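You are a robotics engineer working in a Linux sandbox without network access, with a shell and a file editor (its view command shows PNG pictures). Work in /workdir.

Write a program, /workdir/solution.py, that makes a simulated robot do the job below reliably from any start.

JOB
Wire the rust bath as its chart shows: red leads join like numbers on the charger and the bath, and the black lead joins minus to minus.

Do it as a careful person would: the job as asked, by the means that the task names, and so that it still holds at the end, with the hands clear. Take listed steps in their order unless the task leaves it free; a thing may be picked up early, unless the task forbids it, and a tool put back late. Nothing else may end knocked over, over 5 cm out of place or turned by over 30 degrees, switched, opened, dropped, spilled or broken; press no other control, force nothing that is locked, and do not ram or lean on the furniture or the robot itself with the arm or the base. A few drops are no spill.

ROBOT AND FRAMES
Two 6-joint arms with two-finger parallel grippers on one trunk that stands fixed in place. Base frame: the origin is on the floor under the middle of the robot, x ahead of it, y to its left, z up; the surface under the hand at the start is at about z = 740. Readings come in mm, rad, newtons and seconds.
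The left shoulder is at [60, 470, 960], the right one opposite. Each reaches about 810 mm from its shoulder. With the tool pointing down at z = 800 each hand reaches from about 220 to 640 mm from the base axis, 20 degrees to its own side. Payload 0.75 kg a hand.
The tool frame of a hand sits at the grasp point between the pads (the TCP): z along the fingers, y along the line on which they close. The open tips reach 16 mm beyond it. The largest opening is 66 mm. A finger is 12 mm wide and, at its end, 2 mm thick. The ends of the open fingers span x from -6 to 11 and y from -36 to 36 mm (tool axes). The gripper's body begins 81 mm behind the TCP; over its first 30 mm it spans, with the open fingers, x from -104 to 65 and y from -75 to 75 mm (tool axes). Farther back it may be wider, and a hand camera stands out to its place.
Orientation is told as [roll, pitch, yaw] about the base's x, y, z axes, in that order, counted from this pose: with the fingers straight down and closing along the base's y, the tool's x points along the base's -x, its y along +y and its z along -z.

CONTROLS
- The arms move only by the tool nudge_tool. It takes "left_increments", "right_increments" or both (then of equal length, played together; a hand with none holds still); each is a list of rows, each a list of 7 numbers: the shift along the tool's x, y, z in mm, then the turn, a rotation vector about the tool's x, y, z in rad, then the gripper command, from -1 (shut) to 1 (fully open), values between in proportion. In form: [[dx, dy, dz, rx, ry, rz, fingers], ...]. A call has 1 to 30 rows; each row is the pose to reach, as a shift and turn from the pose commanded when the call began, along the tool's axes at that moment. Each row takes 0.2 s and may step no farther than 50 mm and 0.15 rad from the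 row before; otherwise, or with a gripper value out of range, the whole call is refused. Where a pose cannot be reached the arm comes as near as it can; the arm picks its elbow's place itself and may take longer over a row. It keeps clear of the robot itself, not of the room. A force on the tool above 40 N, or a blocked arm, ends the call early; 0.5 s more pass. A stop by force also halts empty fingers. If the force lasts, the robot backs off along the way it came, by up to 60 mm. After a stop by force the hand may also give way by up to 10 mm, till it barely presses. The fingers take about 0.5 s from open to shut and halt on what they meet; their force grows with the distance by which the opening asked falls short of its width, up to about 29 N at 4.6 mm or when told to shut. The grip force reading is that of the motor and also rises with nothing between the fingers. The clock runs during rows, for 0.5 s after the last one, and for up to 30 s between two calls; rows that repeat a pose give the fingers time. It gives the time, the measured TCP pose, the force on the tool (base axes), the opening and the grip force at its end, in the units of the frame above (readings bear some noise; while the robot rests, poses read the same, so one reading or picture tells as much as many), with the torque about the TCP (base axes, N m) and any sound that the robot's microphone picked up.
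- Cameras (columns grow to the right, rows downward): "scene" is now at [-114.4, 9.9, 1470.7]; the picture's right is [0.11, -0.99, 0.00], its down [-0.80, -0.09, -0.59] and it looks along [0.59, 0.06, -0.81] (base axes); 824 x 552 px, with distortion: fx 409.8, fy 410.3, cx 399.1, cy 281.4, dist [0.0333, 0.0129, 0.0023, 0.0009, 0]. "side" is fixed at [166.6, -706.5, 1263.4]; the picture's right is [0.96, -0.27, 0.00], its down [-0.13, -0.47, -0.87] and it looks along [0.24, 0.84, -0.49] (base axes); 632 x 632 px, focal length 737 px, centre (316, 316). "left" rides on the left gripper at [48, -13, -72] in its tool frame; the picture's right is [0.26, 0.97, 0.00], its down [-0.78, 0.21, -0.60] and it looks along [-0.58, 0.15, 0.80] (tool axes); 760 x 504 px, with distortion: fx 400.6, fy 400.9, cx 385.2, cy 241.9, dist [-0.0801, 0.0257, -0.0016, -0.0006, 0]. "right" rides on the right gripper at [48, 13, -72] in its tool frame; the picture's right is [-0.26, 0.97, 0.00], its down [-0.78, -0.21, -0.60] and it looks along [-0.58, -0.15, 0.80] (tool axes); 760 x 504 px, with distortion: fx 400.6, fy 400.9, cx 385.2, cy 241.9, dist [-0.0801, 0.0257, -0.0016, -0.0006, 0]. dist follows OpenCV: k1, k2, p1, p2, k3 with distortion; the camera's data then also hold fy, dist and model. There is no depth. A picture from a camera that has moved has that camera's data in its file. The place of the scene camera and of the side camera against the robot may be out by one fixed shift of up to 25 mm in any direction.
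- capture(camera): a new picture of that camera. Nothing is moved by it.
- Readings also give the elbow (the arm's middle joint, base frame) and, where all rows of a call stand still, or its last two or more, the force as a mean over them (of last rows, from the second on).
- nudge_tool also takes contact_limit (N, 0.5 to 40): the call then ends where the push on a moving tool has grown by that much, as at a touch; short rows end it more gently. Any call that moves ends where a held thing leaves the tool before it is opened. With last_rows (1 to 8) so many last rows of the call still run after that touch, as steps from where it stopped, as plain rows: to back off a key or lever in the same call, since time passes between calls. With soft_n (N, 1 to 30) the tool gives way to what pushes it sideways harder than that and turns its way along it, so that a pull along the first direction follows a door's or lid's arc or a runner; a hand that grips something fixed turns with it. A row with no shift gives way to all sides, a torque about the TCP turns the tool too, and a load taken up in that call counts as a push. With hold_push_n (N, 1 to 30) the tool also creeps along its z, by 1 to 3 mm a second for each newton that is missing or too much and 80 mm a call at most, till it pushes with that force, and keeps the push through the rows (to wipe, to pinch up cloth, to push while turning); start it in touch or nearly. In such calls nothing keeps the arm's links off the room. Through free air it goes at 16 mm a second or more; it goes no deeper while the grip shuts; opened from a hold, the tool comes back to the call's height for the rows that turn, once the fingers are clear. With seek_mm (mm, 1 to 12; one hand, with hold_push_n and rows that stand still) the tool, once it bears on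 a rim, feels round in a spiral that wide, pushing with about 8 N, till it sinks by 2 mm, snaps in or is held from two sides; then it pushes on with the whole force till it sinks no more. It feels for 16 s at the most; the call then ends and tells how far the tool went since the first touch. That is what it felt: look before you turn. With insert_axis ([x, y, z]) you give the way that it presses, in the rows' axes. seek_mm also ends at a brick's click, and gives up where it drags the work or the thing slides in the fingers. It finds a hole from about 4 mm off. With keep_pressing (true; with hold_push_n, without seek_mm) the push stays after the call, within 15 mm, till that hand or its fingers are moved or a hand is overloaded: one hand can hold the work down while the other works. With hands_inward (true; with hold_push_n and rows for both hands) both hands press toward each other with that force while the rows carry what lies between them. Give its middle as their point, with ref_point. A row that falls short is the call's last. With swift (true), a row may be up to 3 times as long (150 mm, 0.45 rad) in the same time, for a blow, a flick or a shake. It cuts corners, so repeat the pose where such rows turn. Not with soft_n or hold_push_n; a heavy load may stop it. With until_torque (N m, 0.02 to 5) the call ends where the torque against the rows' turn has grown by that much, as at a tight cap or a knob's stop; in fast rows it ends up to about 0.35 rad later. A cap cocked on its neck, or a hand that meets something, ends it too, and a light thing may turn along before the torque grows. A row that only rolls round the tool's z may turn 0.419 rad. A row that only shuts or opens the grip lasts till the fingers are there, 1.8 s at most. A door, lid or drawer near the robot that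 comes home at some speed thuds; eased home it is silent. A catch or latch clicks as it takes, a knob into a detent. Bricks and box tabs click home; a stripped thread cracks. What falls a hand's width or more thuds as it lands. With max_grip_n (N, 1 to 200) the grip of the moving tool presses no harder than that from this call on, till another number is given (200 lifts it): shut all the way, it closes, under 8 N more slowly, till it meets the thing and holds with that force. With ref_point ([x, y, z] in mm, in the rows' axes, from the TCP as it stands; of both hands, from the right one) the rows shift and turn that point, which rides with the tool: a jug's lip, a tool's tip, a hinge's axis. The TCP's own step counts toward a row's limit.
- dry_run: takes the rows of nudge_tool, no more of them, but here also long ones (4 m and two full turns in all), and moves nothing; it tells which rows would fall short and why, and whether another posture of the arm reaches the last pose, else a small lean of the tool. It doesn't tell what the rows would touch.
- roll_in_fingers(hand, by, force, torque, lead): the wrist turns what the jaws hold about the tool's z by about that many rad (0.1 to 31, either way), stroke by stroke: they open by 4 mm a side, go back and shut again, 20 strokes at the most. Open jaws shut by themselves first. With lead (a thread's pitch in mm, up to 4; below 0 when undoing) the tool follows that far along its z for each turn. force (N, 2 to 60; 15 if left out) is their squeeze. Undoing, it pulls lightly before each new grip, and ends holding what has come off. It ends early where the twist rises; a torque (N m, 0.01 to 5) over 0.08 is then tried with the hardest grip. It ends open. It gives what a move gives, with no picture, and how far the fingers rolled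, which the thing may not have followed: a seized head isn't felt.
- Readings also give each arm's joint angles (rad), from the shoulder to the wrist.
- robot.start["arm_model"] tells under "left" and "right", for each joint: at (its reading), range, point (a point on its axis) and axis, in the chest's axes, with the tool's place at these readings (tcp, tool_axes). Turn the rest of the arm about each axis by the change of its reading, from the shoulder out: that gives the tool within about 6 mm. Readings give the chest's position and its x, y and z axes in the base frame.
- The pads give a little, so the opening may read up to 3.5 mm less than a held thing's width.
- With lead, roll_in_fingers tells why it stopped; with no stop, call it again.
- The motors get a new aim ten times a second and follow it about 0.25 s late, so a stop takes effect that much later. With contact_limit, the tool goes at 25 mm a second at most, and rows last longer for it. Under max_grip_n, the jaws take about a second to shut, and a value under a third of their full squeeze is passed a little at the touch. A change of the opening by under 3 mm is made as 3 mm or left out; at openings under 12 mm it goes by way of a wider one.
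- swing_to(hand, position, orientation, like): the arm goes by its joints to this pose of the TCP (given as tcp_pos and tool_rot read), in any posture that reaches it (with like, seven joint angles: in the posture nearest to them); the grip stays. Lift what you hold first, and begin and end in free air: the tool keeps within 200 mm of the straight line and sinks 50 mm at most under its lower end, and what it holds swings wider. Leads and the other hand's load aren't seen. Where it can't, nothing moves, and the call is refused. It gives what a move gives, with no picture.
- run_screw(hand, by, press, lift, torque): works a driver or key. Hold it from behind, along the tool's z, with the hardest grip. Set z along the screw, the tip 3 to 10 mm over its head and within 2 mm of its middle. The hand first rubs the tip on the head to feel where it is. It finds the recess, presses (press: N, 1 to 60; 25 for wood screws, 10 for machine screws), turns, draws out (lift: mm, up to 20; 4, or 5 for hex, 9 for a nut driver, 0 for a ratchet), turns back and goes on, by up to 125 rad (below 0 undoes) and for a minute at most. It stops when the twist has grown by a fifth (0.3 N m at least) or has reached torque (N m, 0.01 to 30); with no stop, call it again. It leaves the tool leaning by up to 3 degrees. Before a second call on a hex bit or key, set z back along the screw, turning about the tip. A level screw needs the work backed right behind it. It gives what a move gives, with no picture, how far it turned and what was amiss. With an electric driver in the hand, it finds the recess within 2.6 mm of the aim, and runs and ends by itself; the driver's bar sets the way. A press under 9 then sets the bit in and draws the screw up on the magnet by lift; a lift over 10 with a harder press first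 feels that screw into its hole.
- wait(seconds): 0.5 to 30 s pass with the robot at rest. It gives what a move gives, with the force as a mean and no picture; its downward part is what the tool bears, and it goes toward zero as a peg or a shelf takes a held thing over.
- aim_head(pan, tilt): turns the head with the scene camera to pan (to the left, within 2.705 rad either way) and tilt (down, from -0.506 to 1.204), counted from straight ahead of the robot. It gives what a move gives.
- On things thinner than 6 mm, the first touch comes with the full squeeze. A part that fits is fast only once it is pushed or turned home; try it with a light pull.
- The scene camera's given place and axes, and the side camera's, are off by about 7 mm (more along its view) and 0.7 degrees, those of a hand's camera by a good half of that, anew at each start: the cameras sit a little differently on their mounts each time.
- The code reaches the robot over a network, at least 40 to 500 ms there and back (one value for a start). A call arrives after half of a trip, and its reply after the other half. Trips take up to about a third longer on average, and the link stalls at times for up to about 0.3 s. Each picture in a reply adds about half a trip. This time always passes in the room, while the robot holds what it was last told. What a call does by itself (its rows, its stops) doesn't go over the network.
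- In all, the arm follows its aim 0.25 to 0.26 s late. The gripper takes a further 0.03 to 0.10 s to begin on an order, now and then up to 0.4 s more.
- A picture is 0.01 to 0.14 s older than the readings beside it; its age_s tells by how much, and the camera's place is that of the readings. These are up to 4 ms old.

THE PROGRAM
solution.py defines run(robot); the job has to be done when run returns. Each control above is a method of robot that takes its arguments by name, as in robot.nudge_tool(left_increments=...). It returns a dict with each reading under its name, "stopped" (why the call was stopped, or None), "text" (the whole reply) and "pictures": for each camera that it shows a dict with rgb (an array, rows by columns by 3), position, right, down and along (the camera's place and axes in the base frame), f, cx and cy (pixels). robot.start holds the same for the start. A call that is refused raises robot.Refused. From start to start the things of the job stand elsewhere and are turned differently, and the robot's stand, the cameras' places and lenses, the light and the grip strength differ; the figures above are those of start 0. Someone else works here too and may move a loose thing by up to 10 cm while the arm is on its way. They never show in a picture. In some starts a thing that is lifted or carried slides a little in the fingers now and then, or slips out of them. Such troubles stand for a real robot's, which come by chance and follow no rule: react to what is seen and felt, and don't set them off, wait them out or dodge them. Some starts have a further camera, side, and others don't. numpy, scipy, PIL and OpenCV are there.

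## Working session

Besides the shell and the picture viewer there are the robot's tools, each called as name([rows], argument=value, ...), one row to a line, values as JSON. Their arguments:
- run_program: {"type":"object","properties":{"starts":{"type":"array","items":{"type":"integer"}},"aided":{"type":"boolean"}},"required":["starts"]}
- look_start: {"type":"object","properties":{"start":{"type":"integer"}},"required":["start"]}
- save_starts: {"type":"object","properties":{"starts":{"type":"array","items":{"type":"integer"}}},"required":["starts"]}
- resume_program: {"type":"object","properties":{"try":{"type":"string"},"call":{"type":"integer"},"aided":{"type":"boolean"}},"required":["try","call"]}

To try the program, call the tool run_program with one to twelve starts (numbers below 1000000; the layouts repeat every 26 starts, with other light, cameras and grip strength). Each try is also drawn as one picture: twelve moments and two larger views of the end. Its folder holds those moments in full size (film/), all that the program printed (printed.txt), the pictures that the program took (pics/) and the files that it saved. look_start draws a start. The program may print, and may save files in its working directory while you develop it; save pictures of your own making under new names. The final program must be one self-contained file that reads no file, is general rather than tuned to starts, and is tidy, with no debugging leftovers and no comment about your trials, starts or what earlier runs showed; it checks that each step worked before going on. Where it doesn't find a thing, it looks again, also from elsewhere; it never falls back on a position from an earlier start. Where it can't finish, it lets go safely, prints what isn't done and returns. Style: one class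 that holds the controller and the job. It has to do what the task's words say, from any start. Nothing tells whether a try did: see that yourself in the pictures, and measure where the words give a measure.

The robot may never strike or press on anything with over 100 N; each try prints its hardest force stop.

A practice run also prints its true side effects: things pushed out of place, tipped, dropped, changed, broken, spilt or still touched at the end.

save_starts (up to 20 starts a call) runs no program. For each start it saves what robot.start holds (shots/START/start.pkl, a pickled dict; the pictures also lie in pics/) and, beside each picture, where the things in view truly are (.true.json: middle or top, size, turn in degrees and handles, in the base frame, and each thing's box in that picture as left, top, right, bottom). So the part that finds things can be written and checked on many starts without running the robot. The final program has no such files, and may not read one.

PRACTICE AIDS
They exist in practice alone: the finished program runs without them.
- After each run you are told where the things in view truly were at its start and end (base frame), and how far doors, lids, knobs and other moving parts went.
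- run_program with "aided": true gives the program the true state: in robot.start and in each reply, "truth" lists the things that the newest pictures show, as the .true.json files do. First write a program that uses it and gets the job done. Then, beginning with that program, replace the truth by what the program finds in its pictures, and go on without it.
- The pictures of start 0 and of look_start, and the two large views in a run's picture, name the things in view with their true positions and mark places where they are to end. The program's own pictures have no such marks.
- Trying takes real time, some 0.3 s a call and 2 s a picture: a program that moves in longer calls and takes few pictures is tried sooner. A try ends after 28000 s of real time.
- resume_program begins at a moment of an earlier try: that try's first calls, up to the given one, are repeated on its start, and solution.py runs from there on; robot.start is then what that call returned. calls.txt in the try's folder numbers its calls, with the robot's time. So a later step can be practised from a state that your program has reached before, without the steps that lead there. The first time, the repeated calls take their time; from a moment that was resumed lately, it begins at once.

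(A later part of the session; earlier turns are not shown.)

```bash
cd /workdir && wc -l *.py && cat ctl.py
```

```text
    18 an1.py
    19 an2.py
    18 an3.py
    17 an4.py
    10 an5.py
    22 an6.py
    56 base.py
     6 build.py
    39 cal_f.py
    22 camlib.py
   913 ctl.py
   512 ctl_v1.py
   585 ctl_v2.py
   771 ctl_v3.py
   875 ctl_v4.py
    14 dbg.py
   110 debug.py
   124 dev.py
    17 dr.py
    11 ds.py
    24 e1.py
    24 e10.py
    50 e11.py
    24 e2.py
    12 e3.py
    15 e4.py
    13 e5.py
    23 e6.py
    33 e7.py
    14 e8.py
    26 e9.py
   376 ed1.py
   242 ed2.py
    49 ed3.py
    13 edit.py
    23 ev.py
    72 geo.py
    20 ins.py
    22 kin.py
  1424 lib.py
    13 montage.py
     5 ov.py
    14 pr.py
    15 pr2.py
    22 prep.py
     9 pushes.py
    13 rep.py
    13 sc.py
     7 showrun.py
  1534 solution.py
     6 t0.py
    23 t1.py
    13 t10.py
    23 t11.py
    11 t12.py
     7 t13.py
    12 t2.py
    26 t3.py
    40 t4.py
    12 t5.py
    22 t6.py
    26 t7.py
    32 t8.py
    10 t9.py
    20 tr.py
   312 vis.py
    19 x0.py
    14 x1.py
     8 x2.py
  8939 total
class Mishap(Exception):
    """A step did not go as it should."""


class Wiring:
    """Joins the charger and the bath, one plug at a time, in an order that keeps the cords off the empty sockets."""

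    CHARGER_ORDER = ("minus", "4", "3", "2", "1")
    BATH_ORDER = ("1", "2", "minus", "3", "4")
    SLANT = np.radians(51)
    LOOKOUTS = np.array([(70, 20, 85, 0.6), (45, 12, 35, 0.25), (20, 8, 13, 0)])

    def __init__(self, robot):
        self.robot = robot
        self.last = robot.start
        self.shoulder = {hand: np.array(self.last["chest position"]) + np.array(self.last["chest axes"]).T
                         @ robot.start["arm_model"][hand]["point"][1] for hand in SIDES}
        self.grip = {hand: 66. for hand in SIDES}
        self.lag = {hand: np.zeros(6) for hand in SIDES}
        self.mount = {}
        for hand in SIDES:
            p, R = self.pose(hand)
            view = make_view(robot.start["pictures"][hand])
            at, axes = R.T @ (view.p - p), R.T @ view.R
            self.mount[hand] = Bag(told_p=at, told_R=axes, p=at, R=axes, quality=0.)
        self.offset = {hand: np.zeros(3) for hand in SIDES}
        self.devices = [charger_model(), bath_model()]
        for device in self.devices:
            device.p, device.heading, device.seen_by = None, 0., {}
        self.plugs = []
        self.leads = {}
        self.held = None
        self.scene = None
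        self.table = np.zeros(CELLS.shape[:2], bool)

    # ---------------------------------------------------------------- moving

    def pose(self, hand):
        return (np.array(self.last[hand + "_tcp_pos"], float),
                Rotation.from_euler("xyz", self.last[hand + "_tool_rot"]).as_matrix() @ STRAIGHT_DOWN)

    def width(self, hand):
        return self.last[hand + "_grip_width"]

    def chain(self, hand, change=np.zeros(6)):
        """The tool's pose on the chest and its Jacobian, with the joints turned by change from their readings."""
        model, angles = self.robot.start["arm_model"][hand], self.last[hand + "_joint angles"]
        R, shift, joints = np.eye(3), np.zeros(3), []
        for i, more in zip(JOINTS, change):
            axis, point = R @ model["axis"][i], R @ model["point"][i] + shift
            joints.append((axis, point))
            swing = turn(axis * (angles[i] + more - model["at"][i]))
            R, shift = swing @ R, swing @ (shift - point) + point
        p = R @ model["tcp"] + shift
        return p, R @ np.transpose(model["tool_axes"]), np.stack([np.r_[np.cross(axis, p - point), axis] for axis, point in joints], 1)

    def joint_step(self, hand, twist):
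        """The turns of the joints that shift and turn the tool by twist."""
        p, R, _ = self.chain(hand)
        goal, step, weight = (p + twist[:3], turn(twist[3:]) @ R), np.zeros(6), np.repeat([1, 200], 3)
        for _ in range(3):
            *pose, J = self.chain(hand, step)
            J = J * weight[:, None]
            step = step + np.linalg.solve(J.T @ J + 25 * np.eye(6), J.T @ (twist_between(pose, goal) * weight))
        return step

    def send(self, hand, poses, origin=None, **options):
        """Plays poses, counted from origin, on one hand."""
        p, R = origin or self.pose(hand)
        fingers = float(np.clip(self.grip[hand] / 33 - 1, -1, 1))
        rows = [[*map(float, R.T @ (q - p)), *map(float, turn_of(R.T @ Q)), fingers] for q, Q in poses]
        try:
            self.last = self.robot.nudge_tool(**{hand + "_increments": rows}, **options)
        except self.robot.Refused as refusal:
            raise Mishap(f"a move was refused: {refusal}")
        if self.last["stopped"]:
            self.lag[hand] = PLAY * [0, 1, 0, 0, 0, 0]
        if self.held and "snap" in self.last["text"]:
            self.held.home = True
        if self.held and self.held.hand == hand and self.width(hand) < 8 and not self.held.home:
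            self.held.plug.p, self.held.plug.seen = np.r_[self.pose(hand)[0][:2], LYING], False
            self.held = None
            raise Mishap("the plug slipped out of the fingers")
        if self.last["stopped"]:
            raise Mishap(f"the {hand} arm was stopped: {self.last['stopped']}")

    def angles(self, hand, p, R):
        """Heading, lean and roll of a pose, with the heading counted round from the way the arm points."""
        heading, roll, lean = Rotation.from_matrix(R @ STRAIGHT_DOWN).as_euler("ZXY")
        arm = heading_of(p - 200 * R[:, 2] - self.shoulder[hand])
        return np.array([arm + wrapped(heading - arm), -lean, roll])

    def path(self, hand, start, goal, step):
        """Poses from start to goal: in a straight line, or bowed toward the shoulder and upward as reach, room and cord ask."""
        a, b = self.angles(hand, *start), self.angles(hand, *goal)
        inward, far = level(heading_of(self.shoulder[hand] - (start[0] + goal[0]) / 2)), np.linalg.norm(goal[0] - start[0])

        def comfort(poses):
            return np.min([(self.ease(hand, p, R), self.room(hand, p - self.offset[hand], R, self.grip[hand]) / 100,
                            self.slack(p - self.offset[hand]) / 400) for p, R in poses], 0)

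        enough, paths = np.minimum(comfort([start, goal]), 0.3) - [0.12, 0.04, 0.03], []
        for bow in sorted((x * inward + z * UP for x in (0, 30, 60, 100) for z in (0, 35, 70, 110)), key=np.linalg.norm):
            n = int(max((far + 3 * np.linalg.norm(bow)) / step, np.linalg.norm(b - a) / 0.115)) + 1
            poses = [(start[0] + k * (goal[0] - start[0]) + bow * np.sin(np.pi * k), tool_axes(*(a + k * (b - a))))
                     for k in np.arange(1, n + 1) / n]
            spare = (comfort(poses) - enough).min()
            if spare >= 0 or (far < 100 and np.linalg.norm(b - a) < 0.5):
                return poses
            paths.append((spare - np.linalg.norm(bow) / 1000, poses))
        return max(paths, key=lambda path: path[0])[1]

    def move(self, hand, p, R, within=None, step=35.):
        """Goes straight to a pose through free air, then corrects on the readings till it is within so many mm."""
        for _ in range(6):
            poses = [self.pose(hand)] + self.path(hand, self.pose(hand), (p, R), step)
            if len(poses) <= 3:
                self.creep(hand, p, R)
            else:
                self.send(hand, poses[1:21])
                self.lag[hand] = PLAY * np.sign(self.joint_step(hand, 0.2 * twist_between(*poses[:21][-2:])))
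            if len(poses) <= 21:
                break
        for _ in range(5):
            miss = twist_between(self.pose(hand), (p, R))
            if np.linalg.norm(miss[:3]) > 45 or np.linalg.norm(miss[3:]) > 0.25:
                raise Mishap(f"the {hand} arm fell short")
            if not within or np.linalg.norm(miss * [1, 1, 0.5, 100, 100, 100]) < within:
                break
            self.creep(hand, p, R)

    def creep(self, hand, p, R, free=True, push=0.):
        """A short, exact move. Each joint is told to go further by the lag of its friction, and by what it gives under
        a downward push (N) on the held pin. In free air that lag is known anew for each joint that moves."""
        start, lag, J = self.pose(hand), self.lag[hand], self.chain(hand)[2]
        step = self.joint_step(hand, twist_between(start, (p, R)))
        way = step + self.joint_step(hand, np.r_[-2 * np.sign(push) * UP, 0, 0, 0])
        lead = np.where(np.abs(way) > 0.0008, np.sign(way) * PLAY, np.clip(lag, -PLAY, PLAY))
        if push:
            lead = lead + J.T @ np.r_[-push * UP, np.cross(R @ (self.held.p + TIP * self.held.axis), -push * UP)] / STIFFNESS
        knots = [lag, lead, lead + step]
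        changes = [a + k * (b - a) for a, b in zip(knots, knots[1:])
                   for n in [int(np.linalg.norm(J @ (b - a) * np.repeat([1, 150], 3)) / (5 if push else 14)) + 1] for k in np.arange(1, n + 1) / n]
        self.send(hand, [self.chain(hand, change)[:2] for change in changes[-30:]], self.chain(hand, lag)[:2])
        moved = -self.joint_step(hand, twist_between(self.pose(hand), start))
        lag = lead + step - moved
        self.lag[hand] = np.where(np.abs(moved) > 0.0026, np.sign(moved) * PLAY, np.clip(lag, -PLAY, PLAY)) if free else lag

    def lower(self, hand, p, R, doubt):
        """Lowers the hand on the vertical through p till it rests lightly on something, which is due within doubt mm of p.

        Returns how high above p it stands."""
        now = self.pose(hand)[0][2] - p[2]
        for height in np.arange(doubt + 4, -doubt - 5, -2.5):
            if height < now - 1:
                self.creep(hand, p + height * UP, R, free=height > doubt)
                before, now = now, self.pose(hand)[0][2] - p[2]
                if height + 2.2 < now < doubt + 1 and now > before - 1.2:
                    break
        return now

    def bear(self, hand, R, push):
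        """Presses the held plug down with push (N) till it sinks no further."""
        line = self.pose(hand)[0]
        for _ in range(6):
            before = self.pose(hand)[0][2]
            self.creep(hand, np.r_[line[:2], before], R, free=False, push=push)
            if self.pose(hand)[0][2] > before - 0.7:
                break

    def set_grip(self, hand, width, force=200.):
        self.grip[hand] = width
        self.send(hand, [self.pose(hand)] * 3, max_grip_n=force)

    def park(self, hand):
        home = np.array([300., 430 * SIDES[hand], 1030])
        p, R = self.pose(hand)
        if np.linalg.norm(p - home) < 40:
            return
        try:
            if p[2] < 930:
                self.move(hand, np.r_[p[:2] - unit(p[:2] - self.shoulder[hand][:2]) * (p[0] > 380) * 30, 950], R)
            self.grip[hand] = 66.
            self.move(hand, home, STRAIGHT_DOWN, step=45.)
        except Mishap:
            try:
                self.last = self.robot.swing_to(hand=hand, position=home.tolist(), orientation=[0., 0., 0.],
                                                like=list(self.robot.start[hand + "_joint angles"]))
            except self.robot.Refused as refusal:
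                raise Mishap(f"the {hand} arm can't get clear: {refusal}")

    # ---------------------------------------------------------------- reach and room

    def ease(self, hand, p, R):
        """How far the arm stays from its limits at a pose: at least 1 when at ease, below 0 when it can't get there."""
        upper, fore = 305.9, 300.
        wrist = p - 200 * R[:, 2] - self.shoulder[hand]
        far = np.linalg.norm(wrist)
        if not 150 < far < 600:
            return -1 - abs(far - 600) / 100
        out, rise = level(heading_of(wrist)), np.arcsin(wrist[2] / far)
        shoulder = rise + np.arccos((upper ** 2 + far ** 2 - fore ** 2) / (2 * upper * far))
        slope = rise - np.arccos((fore ** 2 + far ** 2 - upper ** 2) / (2 * fore * far))
        forearm, side, z = out * np.cos(slope) + UP * np.sin(slope), np.cross(UP, out), R[:, 2]
        hinge = unit(np.cross(forearm, z))
        bend = np.arccos(np.clip(forearm @ z, -1, 1))
        twist = np.arctan2(z @ side, z @ np.cross(side, forearm))
        spin = np.arctan2(R[:, 1] @ np.cross(z, hinge), R[:, 1] @ hinge)
        facing = wrapped(heading_of(np.cross(R[:, 1], UP)) - heading_of(wrist))
        return min((598 - far) / 40, (shoulder - 0.2) / 0.1, (bend - 0.2) / 0.25, (2.12 - bend) / 0.15,
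                   (2.75 - abs(twist)) / 0.3, (2.85 - max(abs(spin), abs(facing))) / 0.3)

    def socket(self, device, name):
        return device.p + turn(UP * device.heading) @ device.sockets[name]

    def slack(self, p):
        """How much cord is to spare with the held plug at p."""
        mate = self.held and self.held.plug.mate
        return CORD - np.linalg.norm(p - (self.socket(*mate.socket) + 30 * UP if mate.socket else mate.p)) if mate else CORD

    def room(self, hand, p, R, width, but=None):
        """The gap between the gripper and the fixed or standing things, leaving aside the plug or device that it works on;
        p is in the scene camera's reckoning."""
        local, finger = gripper_points(hand, width)
        points = local @ R.T + p
        gaps = [points[~finger, 2].min() - TABLE - 9,
                box_distance(points + self.offset[hand], np.array([-130., 0, 633]), 0, [300, 900, 200]).min() - 5]
        for device in self.devices:
            if device.p is None:
                continue
            doubt = -5 if device is but else 0.08 * np.linalg.norm(local - [0, 0, 15], axis=1)
            for x, deep, wide, top in device.solids:
                centre = device.p + x * level(device.heading) + (top - 100 - device.top) * UP
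                resting = finger * any(plug is but and plug.p[2] > top for plug in self.plugs)
                gaps.append((box_distance(points, centre, device.heading, [deep, wide, 100]) - doubt + 16 * resting).min())
            gaps += [box_distance(points, self.socket(device, name) + UP * 20, 0, [7, 7, 22]).min() for name in device.filled]
            gaps.append(box_distance(points, np.array([device.p[0] + 240, 0, 850]), 0, [100, 900, 180]).min())
        for plug in self.plugs:
            if plug.socket is None and plug.seen and plug is not but and points[:, 2].min() < plug.p[2] + 33:
                gaps.append(box_distance(points, plug.p, heading_of(plug.axis), [14, 6, 6]).min() + 7)
        return min(gaps)

    def grasp(self, p, axis, slant, roll, flip=False):
        """The pose and the opening that take a lying plug, with the fingers at slant to its axis and their tips on the table."""
        R = tool_axes(heading_of(axis) + np.pi * (not flip), slant - np.pi / 2, roll)
        width = 31 - 22 * abs(roll)
        low = -np.min(np.stack(grid((-1.6, 8.3), (-width / 2 - 2, width / 2 + 2), [15]), 1) @ R[2])
        rise = unit(UP - R[:, 1] * R[2, 1])
        return p - axis * (10 if slant < 1.1 else 3.5) + rise * (low - 7.5) / rise[2], R, width

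    def grasp_merit(self, hand, plug, p, axis, style):
< truncated lines 323-703 >
...asp
        self.grip[hand] = 12.
        self.move(hand, q + 26 * UP, R, within=2.)
        q = q + (self.lower(hand, q, R, 12) + 1) * UP
        plug.stirred = True
        for part in np.linspace(0, far, int(far / 12) + 2)[1:]:
            self.creep(hand, q + part * out, R)
        self.move(hand, q + far * out + 70 * UP, R)
        plug.p, plug.tried = plug.p + (far - 7) * out, []

    def aim(self, device, name, heading, *offsets):
        """The pose to ask of the holding hand so that the pin truly stands at these offsets from a socket."""
        known = self.belief(self.held.hand, device)
        p, R = self.plugging_pose(self.held.hand, self.socket(device, name) + known.p - device.p, heading, self.held, *offsets)
        return p, known.tilt.T @ R

    def approach(self, device, name, heading):
        """Brings the pin close to a socket by sight, and starts again from further off where it loses sight of it.

        Tells whether a cord lies near the socket."""
        hand = self.held.hand
        lookouts = self.LOOKOUTS.copy()
        while lookouts[0, 0] < 170 and self.ease(hand, *self.aim(device, name, heading, *lookouts[0])) < 0.4:
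            lookouts[0] += (12, 0, -2, -0.02)
        p, R = self.aim(device, name, heading, *lookouts[0])
        before = [p + [-back, 0, -10] for back in (40, 20)]
        self.move(hand, next((q for q in before if self.ease(hand, q, R) > 0.3), p), R)
        for again in range(3):
            covered = []
            for offsets, within, spans in zip(lookouts, (12., 5., 2.5), ((110,), (18, 30), (6, 15))):
                self.move(hand, *self.aim(device, name, heading, *(offsets + again * np.array([12, -4, 3, 0]))), within=within)
                covered.append(self.sight(hand, device, name, *spans))
                if covered[-1] is None:
                    break
            else:
                return max(covered[1:]) > 0.03
            device.seen_by.pop(hand, None)
        raise Mishap(f"the {hand} hand does not see the {device.name}")

    def alight(self, device, name, heading, aside, drift=np.zeros(3)):
        """Sets the pin down lightly, so far beside a socket, allowing for the drift of the arm. Returns the pose aimed at."""
        hand = self.held.hand
        p, R = self.aim(device, name, heading, 0, aside)
        if self.pose(hand)[0][2] < p[2] + 5:
            self.creep(hand, np.r_[self.pose(hand)[0][:2], p[2] + 9], R)
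        self.move(hand, p - drift + 9 * UP, R, within=2.5)
        self.lower(hand, p - drift, R, 2)
        return p, R

    def sweep(self, device, name, heading):
        """Runs the pin round a socket from beside it, to push any cord out of the way."""
        hand = self.held.hand
        for angle in np.radians(np.arange(0, 406, 45)):
            p, R = self.aim(device, name, heading, 10.5 * np.sin(angle), 10.5 * np.cos(angle))
            self.creep(hand, np.r_[p[:2], max(self.pose(hand)[0][2], p[2] - 2)], R, free=False, push=1.5)

    def sound(self, device, name):
        """With the pin pressed on a device's top, learns how far it is from the camera, which a picture tells only roughly."""
        held, hand = self.held, self.held.hand
        self.sight(hand, device, name, 2, 6)
        (p, R), known = self.pose(hand), self.belief(hand, device)
        ball, R = held.p + (TIP - PIN) * held.axis, known.tilt @ R
        ray = unit(ball - self.mount[hand].p)
        held.p = held.p + ray * np.clip((known.p[2] + PIN - (p + R @ ball)[2]) / (R @ ray)[2], -6, 6)

    def press(self, top):
        """Pushes the held plug down ever harder from where its pin has come to rest, twisting it to and fro once it is in the
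        hole, and easing off if the hand wanders; top is the hand's height with the pin's tip at the rim. Returns the depth."""
        hand, tip, force = self.held.hand, self.held.p + TIP * self.held.axis, 5.
        p, R = self.pose(hand)
        line, depth = p + R @ tip, top - p[2]
        for side in (1, -1) * 12:
            (p, Q), home = self.pose(hand), self.held.home
            at = p + Q @ tip
            line = at if depth < 5 else line
            Q = turn(UP * 0.07 * side * (depth > 5 and not home)) @ R
            self.creep(hand, np.r_[line[:2], at[2]] - Q @ tip, Q, free=False, push=force)
            p, Q = self.pose(hand)
            before, depth = depth, top - p[2]
            force += 2.5 * (depth < before + 1.5 and not self.held.home)
            if (home or force > (26 if depth > 3.5 else 10) or np.linalg.norm(self.last[hand + "_force"]) > 34
                    or np.linalg.norm((p + Q @ tip - line)[:2]) > 6):
                break
        self.creep(hand, *self.pose(hand), free=False)
        return depth

    def insert(self, device, name):
        held, hand = self.held, self.held.hand
        _, heading = self.best_heading(hand, device, name)
        in_the_way, drift = self.approach(device, name, heading), np.zeros(3)
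        for attempt in range(8):
            if attempt % 3 == 0:
                _, R = self.alight(device, name, heading, 7.5)
                self.bear(hand, R, 3.5)
                if in_the_way or attempt:
                    self.sweep(device, name, heading)
                    self.bear(hand, R, 3.5)
                self.sound(device, name)
            p, R = self.alight(device, name, heading, 0, drift)
            drift = drift + 0.6 * np.clip(self.pose(hand)[0] - p, -2.5, 2.5) * [1, 1, 0]
            depth = self.press(p[2])
            if depth > 3.5:
                break
            self.sound(device, name)
        for _ in range(3):
            if not held.home and depth > 3.5:
                if depth > 9:
                    self.regrip(np.clip(depth - 11, 0, 5))
                depth = self.press(self.pose(hand)[0][2] + min(depth, 11))
        if not held.home:
            raise Mishap("the plug does not go home")
        self.held = None
        held.plug.socket, device.filled[name] = (device, name), held.plug
        self.set_grip(hand, 26.)
        p, R = self.pose(hand)
        self.move(hand, p - 28 * level(heading) + 16 * UP, R)
        self.move(hand, p - 70 * level(heading) + 90 * UP, R)

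    def regrip(self, rise):
        """Takes the plug, which stands in its socket, anew and so many mm higher."""
        hand = self.held.hand
        self.set_grip(hand, 22.)
        p, R = self.pose(hand)
        self.move(hand, p + rise * UP, R, within=1.5)
        self.held.p = self.held.p + (self.pose(hand)[0] - p)[2] * self.held.axis
        self.set_grip(hand, 0.)

    # ---------------------------------------------------------------- the job

    def free_places(self, plug, anchor):
        """Spots and directions on the table where a plug may be laid, with their costs, the best first; anchor is the socket
        of the lead's other end."""
        busy = np.maximum(cord_map(self.scene, RED), cord_map(self.scene, DARK)) > 0.7
        busy &= box_distance(CELLS, plug.p - 4 * plug.axis, heading_of(plug.axis), [40, 16, 99]) > 0
        gap = CELL * cv2.distanceTransform((~busy).astype(np.uint8), cv2.DIST_L2, 5)
        solid = np.min([box_distance(CELLS, device.p, device.heading, [*device.half, 200]) for device in self.devices], 0)
        spots = CELLS[::3, ::3][(self.table & (gap > 5) & (solid > 14))[::3, ::3]] * [1, 1, 0] + LYING * UP
        spots = spots[self.open_table(self.scene.p, spots, 14)]
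        index, heading = grid(np.arange(len(spots)), np.radians(np.arange(0, 360, 12)))
        spots, axes = spots[index], np.c_[np.cos(heading), np.sin(heading), 0 * heading]
        cost = np.linalg.norm(spots - plug.p, axis=1) / 250 + 0.7 * (1 - axes @ plug.axis)
        for s, t, need in ((-20, 0, 7), (-10, 0, 11), (0, 0, 11), (10, 0, 11), (20, 0, 5), (28, 0, 5), (2, 16, 7), (2, -16, 7)):
            cells = cell_of(spots + s * axes + t * np.cross(UP, axes))
            cost += 0.6 * np.maximum(1 - gap[cells] / need, 0) + 9 * (solid[cells] < need + 2)
        rear = spots - 24 * axes
        for p, axis in plug.laid:
            cost += 0.7 * np.exp(-np.linalg.norm(spots - p, axis=1) / 30 - 2 * (1 - axes @ axis))
        if anchor is not None:
            span = np.linalg.norm((rear - anchor)[:, :2], axis=1)
            cost += np.maximum(span - SLACK, 0) / 50 + 9 * (span > SLACK + 70)
        if plug.mate.socket is None:
            cost += np.maximum(np.linalg.norm(rear - plug.mate.p, axis=1) - (CORD - 30), 0) / 70
        return [(spots[i], axes[i], cost[i]) for i in np.argsort(cost)[:6000]]

    def better_place(self, plug, taker, ways, anchor=None):
        """One of the hands in ways (each with its best grasp), and a place to which it can move a plug so that the hand
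        named taker, if any, can take it for plugging, even if the cord turns it somewhat."""
        best = (np.inf,)
        for p, axis, cost in self.free_places(plug, self.socket(*plug.mate.socket) if plug.mate.socket else anchor):
            if cost > best[0]:
                break
            for hand, (own, (slant, _, flip)) in ways.items():
                merit = self.grasp_merit(hand, plug, p, axis, (slant, 0, flip)) if own > 0 else 0
                if taker and merit > 0.2:
                    merit = min(merit + 0.3, max(self.sure_merit(taker, plug, p, axis, slant, 0.4) for slant in (UPRIGHT, 1.25)))
                if merit > 0.2:
                    best = min(best, (cost + 1.5 * (1 - merit) + 1 - own, hand, p, axis), key=lambda way: way[0])
        if len(best) == 1:
            raise Mishap("there is no way to move the plug to a better place")
        return best[1:]

    def graspable(self, plug):
        return max(self.best_grasp(hand, plug, False)[0] for hand in SIDES) > 0.05

    def shift(self, plug, taker, anchor=None):
        if not self.graspable(plug):
            return self.rake(plug)
        hand, p, axis = self.better_place(plug, taker, {hand: self.best_grasp(hand, plug, False) for hand in SIDES}, anchor)
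        self.take(hand, plug, False)
        self.lay(p, axis, 12)

    def put_back(self):
        """After a mishap, lays down the plug that a hand still holds, which may have to be twisted out of a socket first."""
        held, hand = self.held, self.held.hand
        start, R = self.pose(hand)
        if start[2] < 940:
            for i, pull in enumerate(range(2, 28, 3)):
                Q = turn(UP * 0.07 * (-1) ** i) @ R
                self.creep(hand, np.r_[start[:2], self.pose(hand)[0][2] + 4] + (R - Q) @ held.p, Q, free=False, push=-pull)
                if self.pose(hand)[0][2] > start[2] + 18:
                    break
            self.creep(hand, *self.pose(hand), free=False)
            self.move(hand, np.r_[start[:2] - 30 * unit(start[:2] - self.shoulder[hand][:2]), min(start[2] + 90, 970)], R)
        self.lay(*self.better_place(held.plug, hand, {hand: (1, held.style)})[1:], 28)

    def way(self, plug, device, name):
        """The cost of putting a plug into a socket, the hand that does it, and whether it can take the plug as it lies."""
        ways = []
        for hand in SIDES:
            reach = self.best_heading(hand, device, name)[0]
            take = self.best_grasp(hand, plug, True)[0]
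            ways.append(((1 - reach) * 2 + 50 * (reach <= 0.1) + (1 - take if take > 0.15 else 3), hand, take > 0.15))
        return min(ways)

    def whole_leads(self, name):
        """The plugs of the known leads that are not yet spoken for and have the colour for these sockets."""
        return [plug for plug in self.plugs if plug.colour == (DARK if name == "minus" else RED)
                and plug.mate and not any(end is plug or end is plug.mate for end in self.leads.values())]

    def choose_plug(self, device, name):
        """The plug for a socket. Like-named sockets get the farthest loose lead of their colour, and each its nearer end."""
        if name not in self.leads:
            if not self.whole_leads(name):
                self.search(np.array([200, self.devices[0].p[1] + 130, LYING]), lambda: self.whole_leads(name))
            self.leads[name] = max(self.whole_leads(name), key=lambda plug: plug.p[0] + plug.mate.p[0])
        ends = [plug for plug in (self.leads[name], self.leads[name].mate) if plug.socket is None]
        return max(ends, key=lambda plug: plug.p[1] if device is self.devices[0] else -plug.p[1])

    def dragged_well(self, plug, socket):
        """Whether a plug stays clear of the devices when its other end drags it toward a socket."""
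        away = (plug.p - socket) * [1, 1, 0]
        pull = np.linalg.norm(away) - TRAIL
        return pull < 25 or all(box_distance(plug.p - pull * unit(away), device.p, device.heading, [*device.half, 200]) > 27 for device in self.devices)

    def advance(self, device, name):
        """Takes the next step toward filling a socket: plugs its plug in, or lays one end of its lead ready."""
        plug = self.choose_plug(device, name)
        if not plug.seen:
            plug.stirred = True
            self.search(plug.p, lambda: plug.seen)
        mate, socket = plug.mate, self.socket(device, name)
        _, hand, ready = self.way(plug, device, name)
        if not ready:
            self.shift(plug, hand)
        elif mate.seen and len(mate.tried + mate.laid) < 2 and not self.dragged_well(mate, socket):
            self.shift(mate, self.way(mate, self.devices[device is self.devices[0]], name)[1], socket)
        else:
            self.take(hand, plug, True)
            self.trim()
            self.insert(device, name)

    def recover(self):
        """Leaves both hands empty."""
        for _ in range(2):
            try:
                if self.held:
                    self.put_back()
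            except Mishap as mishap:
                print(mishap)
        self.held = None
        for hand in SIDES:
            if self.grip[hand] < 20:
                try:
                    self.set_grip(hand, 30.)
                except Mishap as mishap:
                    print(mishap)

    def empty_sockets(self):
        return [(device, name) for device, names in zip(self.devices, (self.CHARGER_ORDER, self.BATH_ORDER)) for name in names
                if name not in device.filled]

    def run(self):
        steps = Counter()
        while steps["mishaps"] < 40:
            try:
                self.survey()
                due = [(device, name) for device, name in self.empty_sockets() if steps[device.name, name] < 10]
                if not due:
                    break
                device, name = due[0]
                steps[device.name, name] += 1
                self.advance(device, name)
            except Mishap as mishap:
                print(f"mishap: {mishap}")
                steps["mishaps"] += 1
                self.recover()
        empty = ", ".join(f"{name} of the {device.name}" for device, name in self.empty_sockets())
        print(f"not wired: {empty}" if empty else "all five leads are plugged in")


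def run(robot):
    Wiring(robot).run()
```

```bash
cd /workdir && sed -n 318,520p ctl.py
```

```text
        free = spots[:, 0] < max(device.p[0] for device in self.devices) + 70
        for device in self.devices:
            for z in np.linspace(LYING, device.top, 6):
                at = spots + (eye - spots) * (z - LYING) / (eye[2] - LYING)
                free &= box_distance(at, device.p, device.heading, [*device.half, 200]) > margin - 12 * (z > LYING)
        return free

    def find_devices(self, view):
        for device in self.devices:
            guess = (np.array([520, 50, device.top]), np.eye(3), 300) if device.p is None else (device.p, turn(UP * device.heading), 130)
            found = find_device(view, device, *guess, 0.55, [8, 8, .5, .005, .005, .08], 8)
            if found.score < 0.3:
                raise Mishap(f"the {device.name} is not in sight")
            for known in device.seen_by.values():
                known.p = known.p + found.p - device.p
            device.p, device.heading = found.p, heading_of(found.R[:, 0])

    def loose_plugs(self, view, lift, shift=np.zeros(3)):
        """The plugs that lie on the table or on the charger; shift is where the view's camera takes the scene camera's origin to be."""
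        charger, eye = self.devices[0], view.p - shift
        seen = lying_plugs(view, LYING, lift, lambda spots: self.open_table(eye, spots - shift))
        seen += lying_plugs(view, charger.top + 7.5, lift, lambda spots: box_distance(spots - shift, charger.p, charger.heading, [*charger.half, 99]) < 0)
        return [plug for plug in seen if plug.edges > 0.55 and plug.paint > 0.22]

    def stands(self, device, name):
        """How clearly the scene picture shows the plug standing in a socket, from 0 to 1."""
        at, colour = self.socket(device, name), device.filled[name].colour
        across = unit(np.cross(at - self.scene.p, UP))
        return min(sample(self.scene.paint, colour, project(self.scene, at + up[:, None] * UP + aside[:, None] * across)).mean()
                   for up, aside in (grid(heights, (-4, -2, 0, 2, 4)) for heights in ((2, 4, 6), (15, 18, 21))))

    def survey(self):
        """With the hands out of the way, finds the devices and the loose plugs, and checks the plugged ones."""
        for hand in sorted(SIDES, key=lambda hand: self.pose(hand)[0][2]):
            self.park(hand)
        if self.scene is None:
            self.last = self.robot.aim_head(pan=0.1, tilt=0.9)
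        self.scene = make_view(self.robot.capture(camera="scene")["pictures"]["scene"])
        self.find_devices(self.scene)
        for plug in self.plugs:
            plug.seen = False
            if plug.socket and self.stands(*plug.socket) < 0.2:
                print(f"the plug is out of socket {plug.socket[1]} of the {plug.socket[0].name}")
                del plug.socket[0].filled[plug.socket[1]]
                plug.p, plug.socket, plug.stirred = self.socket(*plug.socket), None, True
        self.follow(self.loose_plugs(self.scene, 0.5))
        self.table |= self.spanned()

    def spanned(self):
        """The cells between the things that stand and lie on the table."""
        points = [device.p + turn(UP * device.heading) @ [0, side * device.half[1], 0] for device in self.devices for side in (1, -1)]
        points += [plug.p + s * plug.axis for plug in self.plugs if plug.socket is None and plug.seen for s in (-24, 30)]
        hull = cv2.convexHull(np.stack(cell_of(np.array(points))[::-1], 1).astype(np.int32))
        return cv2.fillConvexPoly(np.zeros(self.table.shape, np.uint8), hull, 1).astype(bool)

    def follow(self, seen):
        """Matches the plugs in a picture to those that are missing, which stay about where they were unless their lead was
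        handled; the rest are new."""
        loose = [plug for plug in self.plugs if plug.socket is None and not plug.seen]
        cost = np.array([[(np.sqrt(np.linalg.norm(a.p - b.p)) + 3 * (1 - a.axis @ b.axis)) * (0.4 if a.stirred else 1)
                          + 1000 * (a.colour != b.colour) - 8 * b.edges - 6 * (a.stirred or not a.missed) for b in seen]
                         for a in loose]).reshape(len(loose), len(seen))
        new = set(range(len(seen)))
        for i, j in zip(*linear_sum_assignment(np.minimum(cost, 0))):
            if cost[i, j] < 0:
                loose[i].p, loose[i].axis, loose[i].seen, loose[i].stirred = seen[j].p, seen[j].axis, True, False
                new.remove(j)
        for plug in loose:
            plug.missed = not plug.seen
        for plug in (seen[j] for j in new):
            if sum(known.colour == plug.colour for known in self.plugs if known.mate) < (8 if plug.colour == RED else 2):
                self.plugs.append(Bag(p=plug.p, axis=plug.axis, colour=plug.colour, seen=True, missed=False, stirred=False,
                                      mate=None, socket=None, tried=[], laid=[]))
        self.pair()
        if sum(plug.mate is not None for plug in self.plugs) == 10:
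            self.plugs = [plug for plug in self.plugs if plug.mate]

    def pair(self):
        """Finds out which plugs are the two ends of one lead, which lies stretched across the table, by following the cords."""
        for colour in (RED, DARK):
            single = [plug for plug in self.plugs if plug.mate is None and plug.colour == colour and plug.seen]
            left = [i for i, plug in enumerate(single) if plug.axis[1] > 0]
            right = [i for i, plug in enumerate(single) if plug.axis[1] <= 0]
            if not left or not right:
                continue
            length = cord_lengths(self.scene, np.array([plug.p - 28 * plug.axis for plug in single]), colour)
            spans = np.array([[single[i].p - single[j].p for j in right] for i in left])
            fits = (np.abs(spans[..., 0]) < 200) & (380 < spans[..., 1]) & (spans[..., 1] < 590)
            for i, j in zip(*linear_sum_assignment(length[left][:, right] + 0.03 * spans[..., 0] ** 2 + 1e6 * ~fits)):
                if fits[i, j]:
                    single[left[i]].mate, single[right[j]].mate = single[right[j]], single[left[i]]

    def match(self, hand, seen):
        """Tells which of the known plugs each one in a hand's picture is (or None), by the pattern that they make."""
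        known = [plug for plug in self.plugs if plug.socket is None and plug.seen]
        trust = np.array([plug.edges * ramp(np.linalg.norm((plug.p - self.pose(hand)[0])[:2]), 240, 120) for plug in seen])
        best = (0., [None] * len(seen))
        for shift in [a.p - b.p for a in seen for b in known if a.colour == b.colour]:
            off = np.linalg.norm((shift - self.offset[hand])[:2])
            gaps = np.array([[np.linalg.norm((a.p - b.p - shift)[:2]) + 99 * (a.colour != b.colour) + 20 * (1 - a.axis @ b.axis)
                              for b in known] for a in seen])
            merit = trust @ np.maximum(1 - gaps.min(1) / 18, 0) + 0.8 - off / 40
            if off < 60 and merit > best[0]:
                best = (merit, [known[gap.argmin()] if gap.min() < 14 else None for gap in gaps])
        return best[1]

    def spot(self, hand, plug):
        """Finds a plug in the picture of a hand above it."""
        seen = [other for other in lying_plugs(self.look(hand), plug.p[2]) if other.edges > 0.62 and other.paint > 0.2]
        for other, known in zip(seen, self.match(hand, seen)):
            if known is plug:
                return other.p, unit(other.axis * [1, 1, 0])
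        raise Mishap("the plug is not where it was")

    def viewpoint(self, spot):
        """The merit, the hand and the pose for a look at a spot of the table from nearly straight above."""
        views = []
        for hand in SIDES:
            for aside, lean in zip(*grid(np.arange(-1.5, 1.6, 0.5), (-0.45, -0.2, 0.05))):
                R = tool_axes(heading_of(spot - self.shoulder[hand]) + aside, lean)
                p = spot - R @ [-72, 0, 190]
                merit = min(1, self.ease(hand, p + self.offset[hand], R), (self.room(hand, p, R, 66) - 25) / 20)
                views.append((merit * (0.5 - lean - 0.15 * abs(aside)), hand, p + self.offset[hand], R))
        return max(views, key=lambda view: view[0])

    def search(self, near, found):
        """Looks over the table with the hands' cameras, from near outward, till found() holds."""
        middle = np.mean([device.p for device in self.devices], 0)
        spots = np.stack(grid((200, middle[0] - 150, middle[0]), middle[1] + np.arange(-300, 301, 200), [LYING]), 1)
        for spot in [np.r_[near[:2], LYING], *sorted(spots, key=lambda spot: np.linalg.norm(spot - near))]:
            merit, hand, p, R = self.viewpoint(spot)
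            if merit <= 0:
                continue
            self.park(next(other for other in SIDES if other != hand))
            self.move(hand, np.r_[p[:2], max(p[2], 980)], R)
            self.move(hand, p, R)
            seen = self.loose_plugs(self.look(hand), 6., self.offset[hand])
            new = [plug for plug, known in zip(seen, self.match(hand, seen)) if known is None]
            for plug in new:
                plug.p = np.r_[(plug.p - self.offset[hand])[:2], LYING if plug.p[2] < 790 else self.devices[0].top + 7.5]
            self.follow(new)
            if found():
                return self.park(hand)
        raise Mishap("a plug is nowhere to be seen")

    def gauge(self, view, anew=False):
        """Measures how the plug sits in the fingers, and hides it in the view."""
        held, mount = self.held, self.mount[self.held.hand]
        own = Bag(**{**vars(view), "p": mount.p, "R": mount.R, "edge": view.hue})
        own.hidden = finger_mask(own, np.zeros(3), np.eye(3), self.width(held.hand) + 1, [-SIDES[held.hand]])
        best = fit_held(own, held.p, held.axis, held.plug.colour, False)
        if anew or best.ends < 0.7:
            moved = fit_held(own, held.p * [1, 0, 1], unit(held.axis * [1, 0, 1]), held.plug.colour, True)
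            if anew or moved.ends > best.ends + 0.2:
                best = moved
        if best.score < 0.45 or best.ends < 0.3:
            raise Mishap("the plug does not sit well in the fingers")
        held.p, held.axis = best.p, best.axis
        hull = cv2.convexHull(best.fit.px.round().astype(np.int32))
        view.hidden |= cv2.fillConvexPoly(np.zeros(view.hidden.shape, np.uint8), hull, 1).astype(bool)

    def sight(self, hand, device, name, *spans):
        """Finds a device in a hand's picture, within the least of these spans (mm) that holds it. Its top is level, which
        tells how the hand truly stands. Returns how much of the socket's surroundings a cord covers, or None if the device
        is not seen."""
        view = self.look(hand)
        self.gauge(view)
        known = self.belief(hand, device)
        view.p, view.R = view.tcp + known.tilt @ (view.p - view.tcp), known.tilt @ view.R
        upright, fits = turn(UP * device.heading), []
        for span, lift in [(span, 0) for span in spans] + [(spans[-1], lift * min(1, spans[-1] / 15)) for lift in (7, -7)]:
            spread = np.repeat([10, .06], 3) * min(1, span / 25)
            fits.append(find_device(view, device, known.p + lift * UP, upright, span, 0.15 * (span > 20), spread, min(6., 1 + span / 5), view.tcp))
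            if fits[-1].score > 0.45:
                break
        found = max(fits, key=lambda fit: fit.score)
        if found.score < 0.3 and found.discs[name] < 14:
            return None
        wrong = upright @ found.R.T
        device.seen_by[hand] = Bag(p=view.tcp + wrong @ (found.p - view.tcp), tilt=wrong @ known.tilt)
        px = project(view, found.p + (device.sockets[name] + device.watched) @ found.R.T)
        return np.mean((sample(view.paint, RED, px) + sample(view.paint, DARK, px) > 0.6) & in_sight(view, px))

    def belief(self, hand, device):
        """Where a device stands by a hand's readings, and the turn that takes the read axes of its tool to the true ones."""
        return device.seen_by.get(hand) or Bag(p=device.p + self.offset[hand], tilt=np.eye(3))

    # ---------------------------------------------------------------- handling

    def take(self, hand, plug, to_insert):
        _, style = self.best_grasp(hand, plug, to_insert)
        plug.tried.append((hand, style))
        q, R, width = self.grasp(plug.p + self.offset[hand], plug.axis, *style)
        self.grip[hand] = 66.
        self.move(hand, q + UP * 150 - 30 * level(heading_of(q - self.shoulder[hand])), R)
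        self.move(hand, q + UP * 90, R)
        p, axis = self.spot(hand, plug)
        self.grip[hand] = width
        for height in (40, 17, 17, 17):
            q, R, _ = self.grasp(p, axis, *style)
            if self.ease(hand, q, R) < -0.2:
                raise Mishap("the plug lies turned out of reach")
            self.move(hand, q + UP * height, R, within=2.)
```

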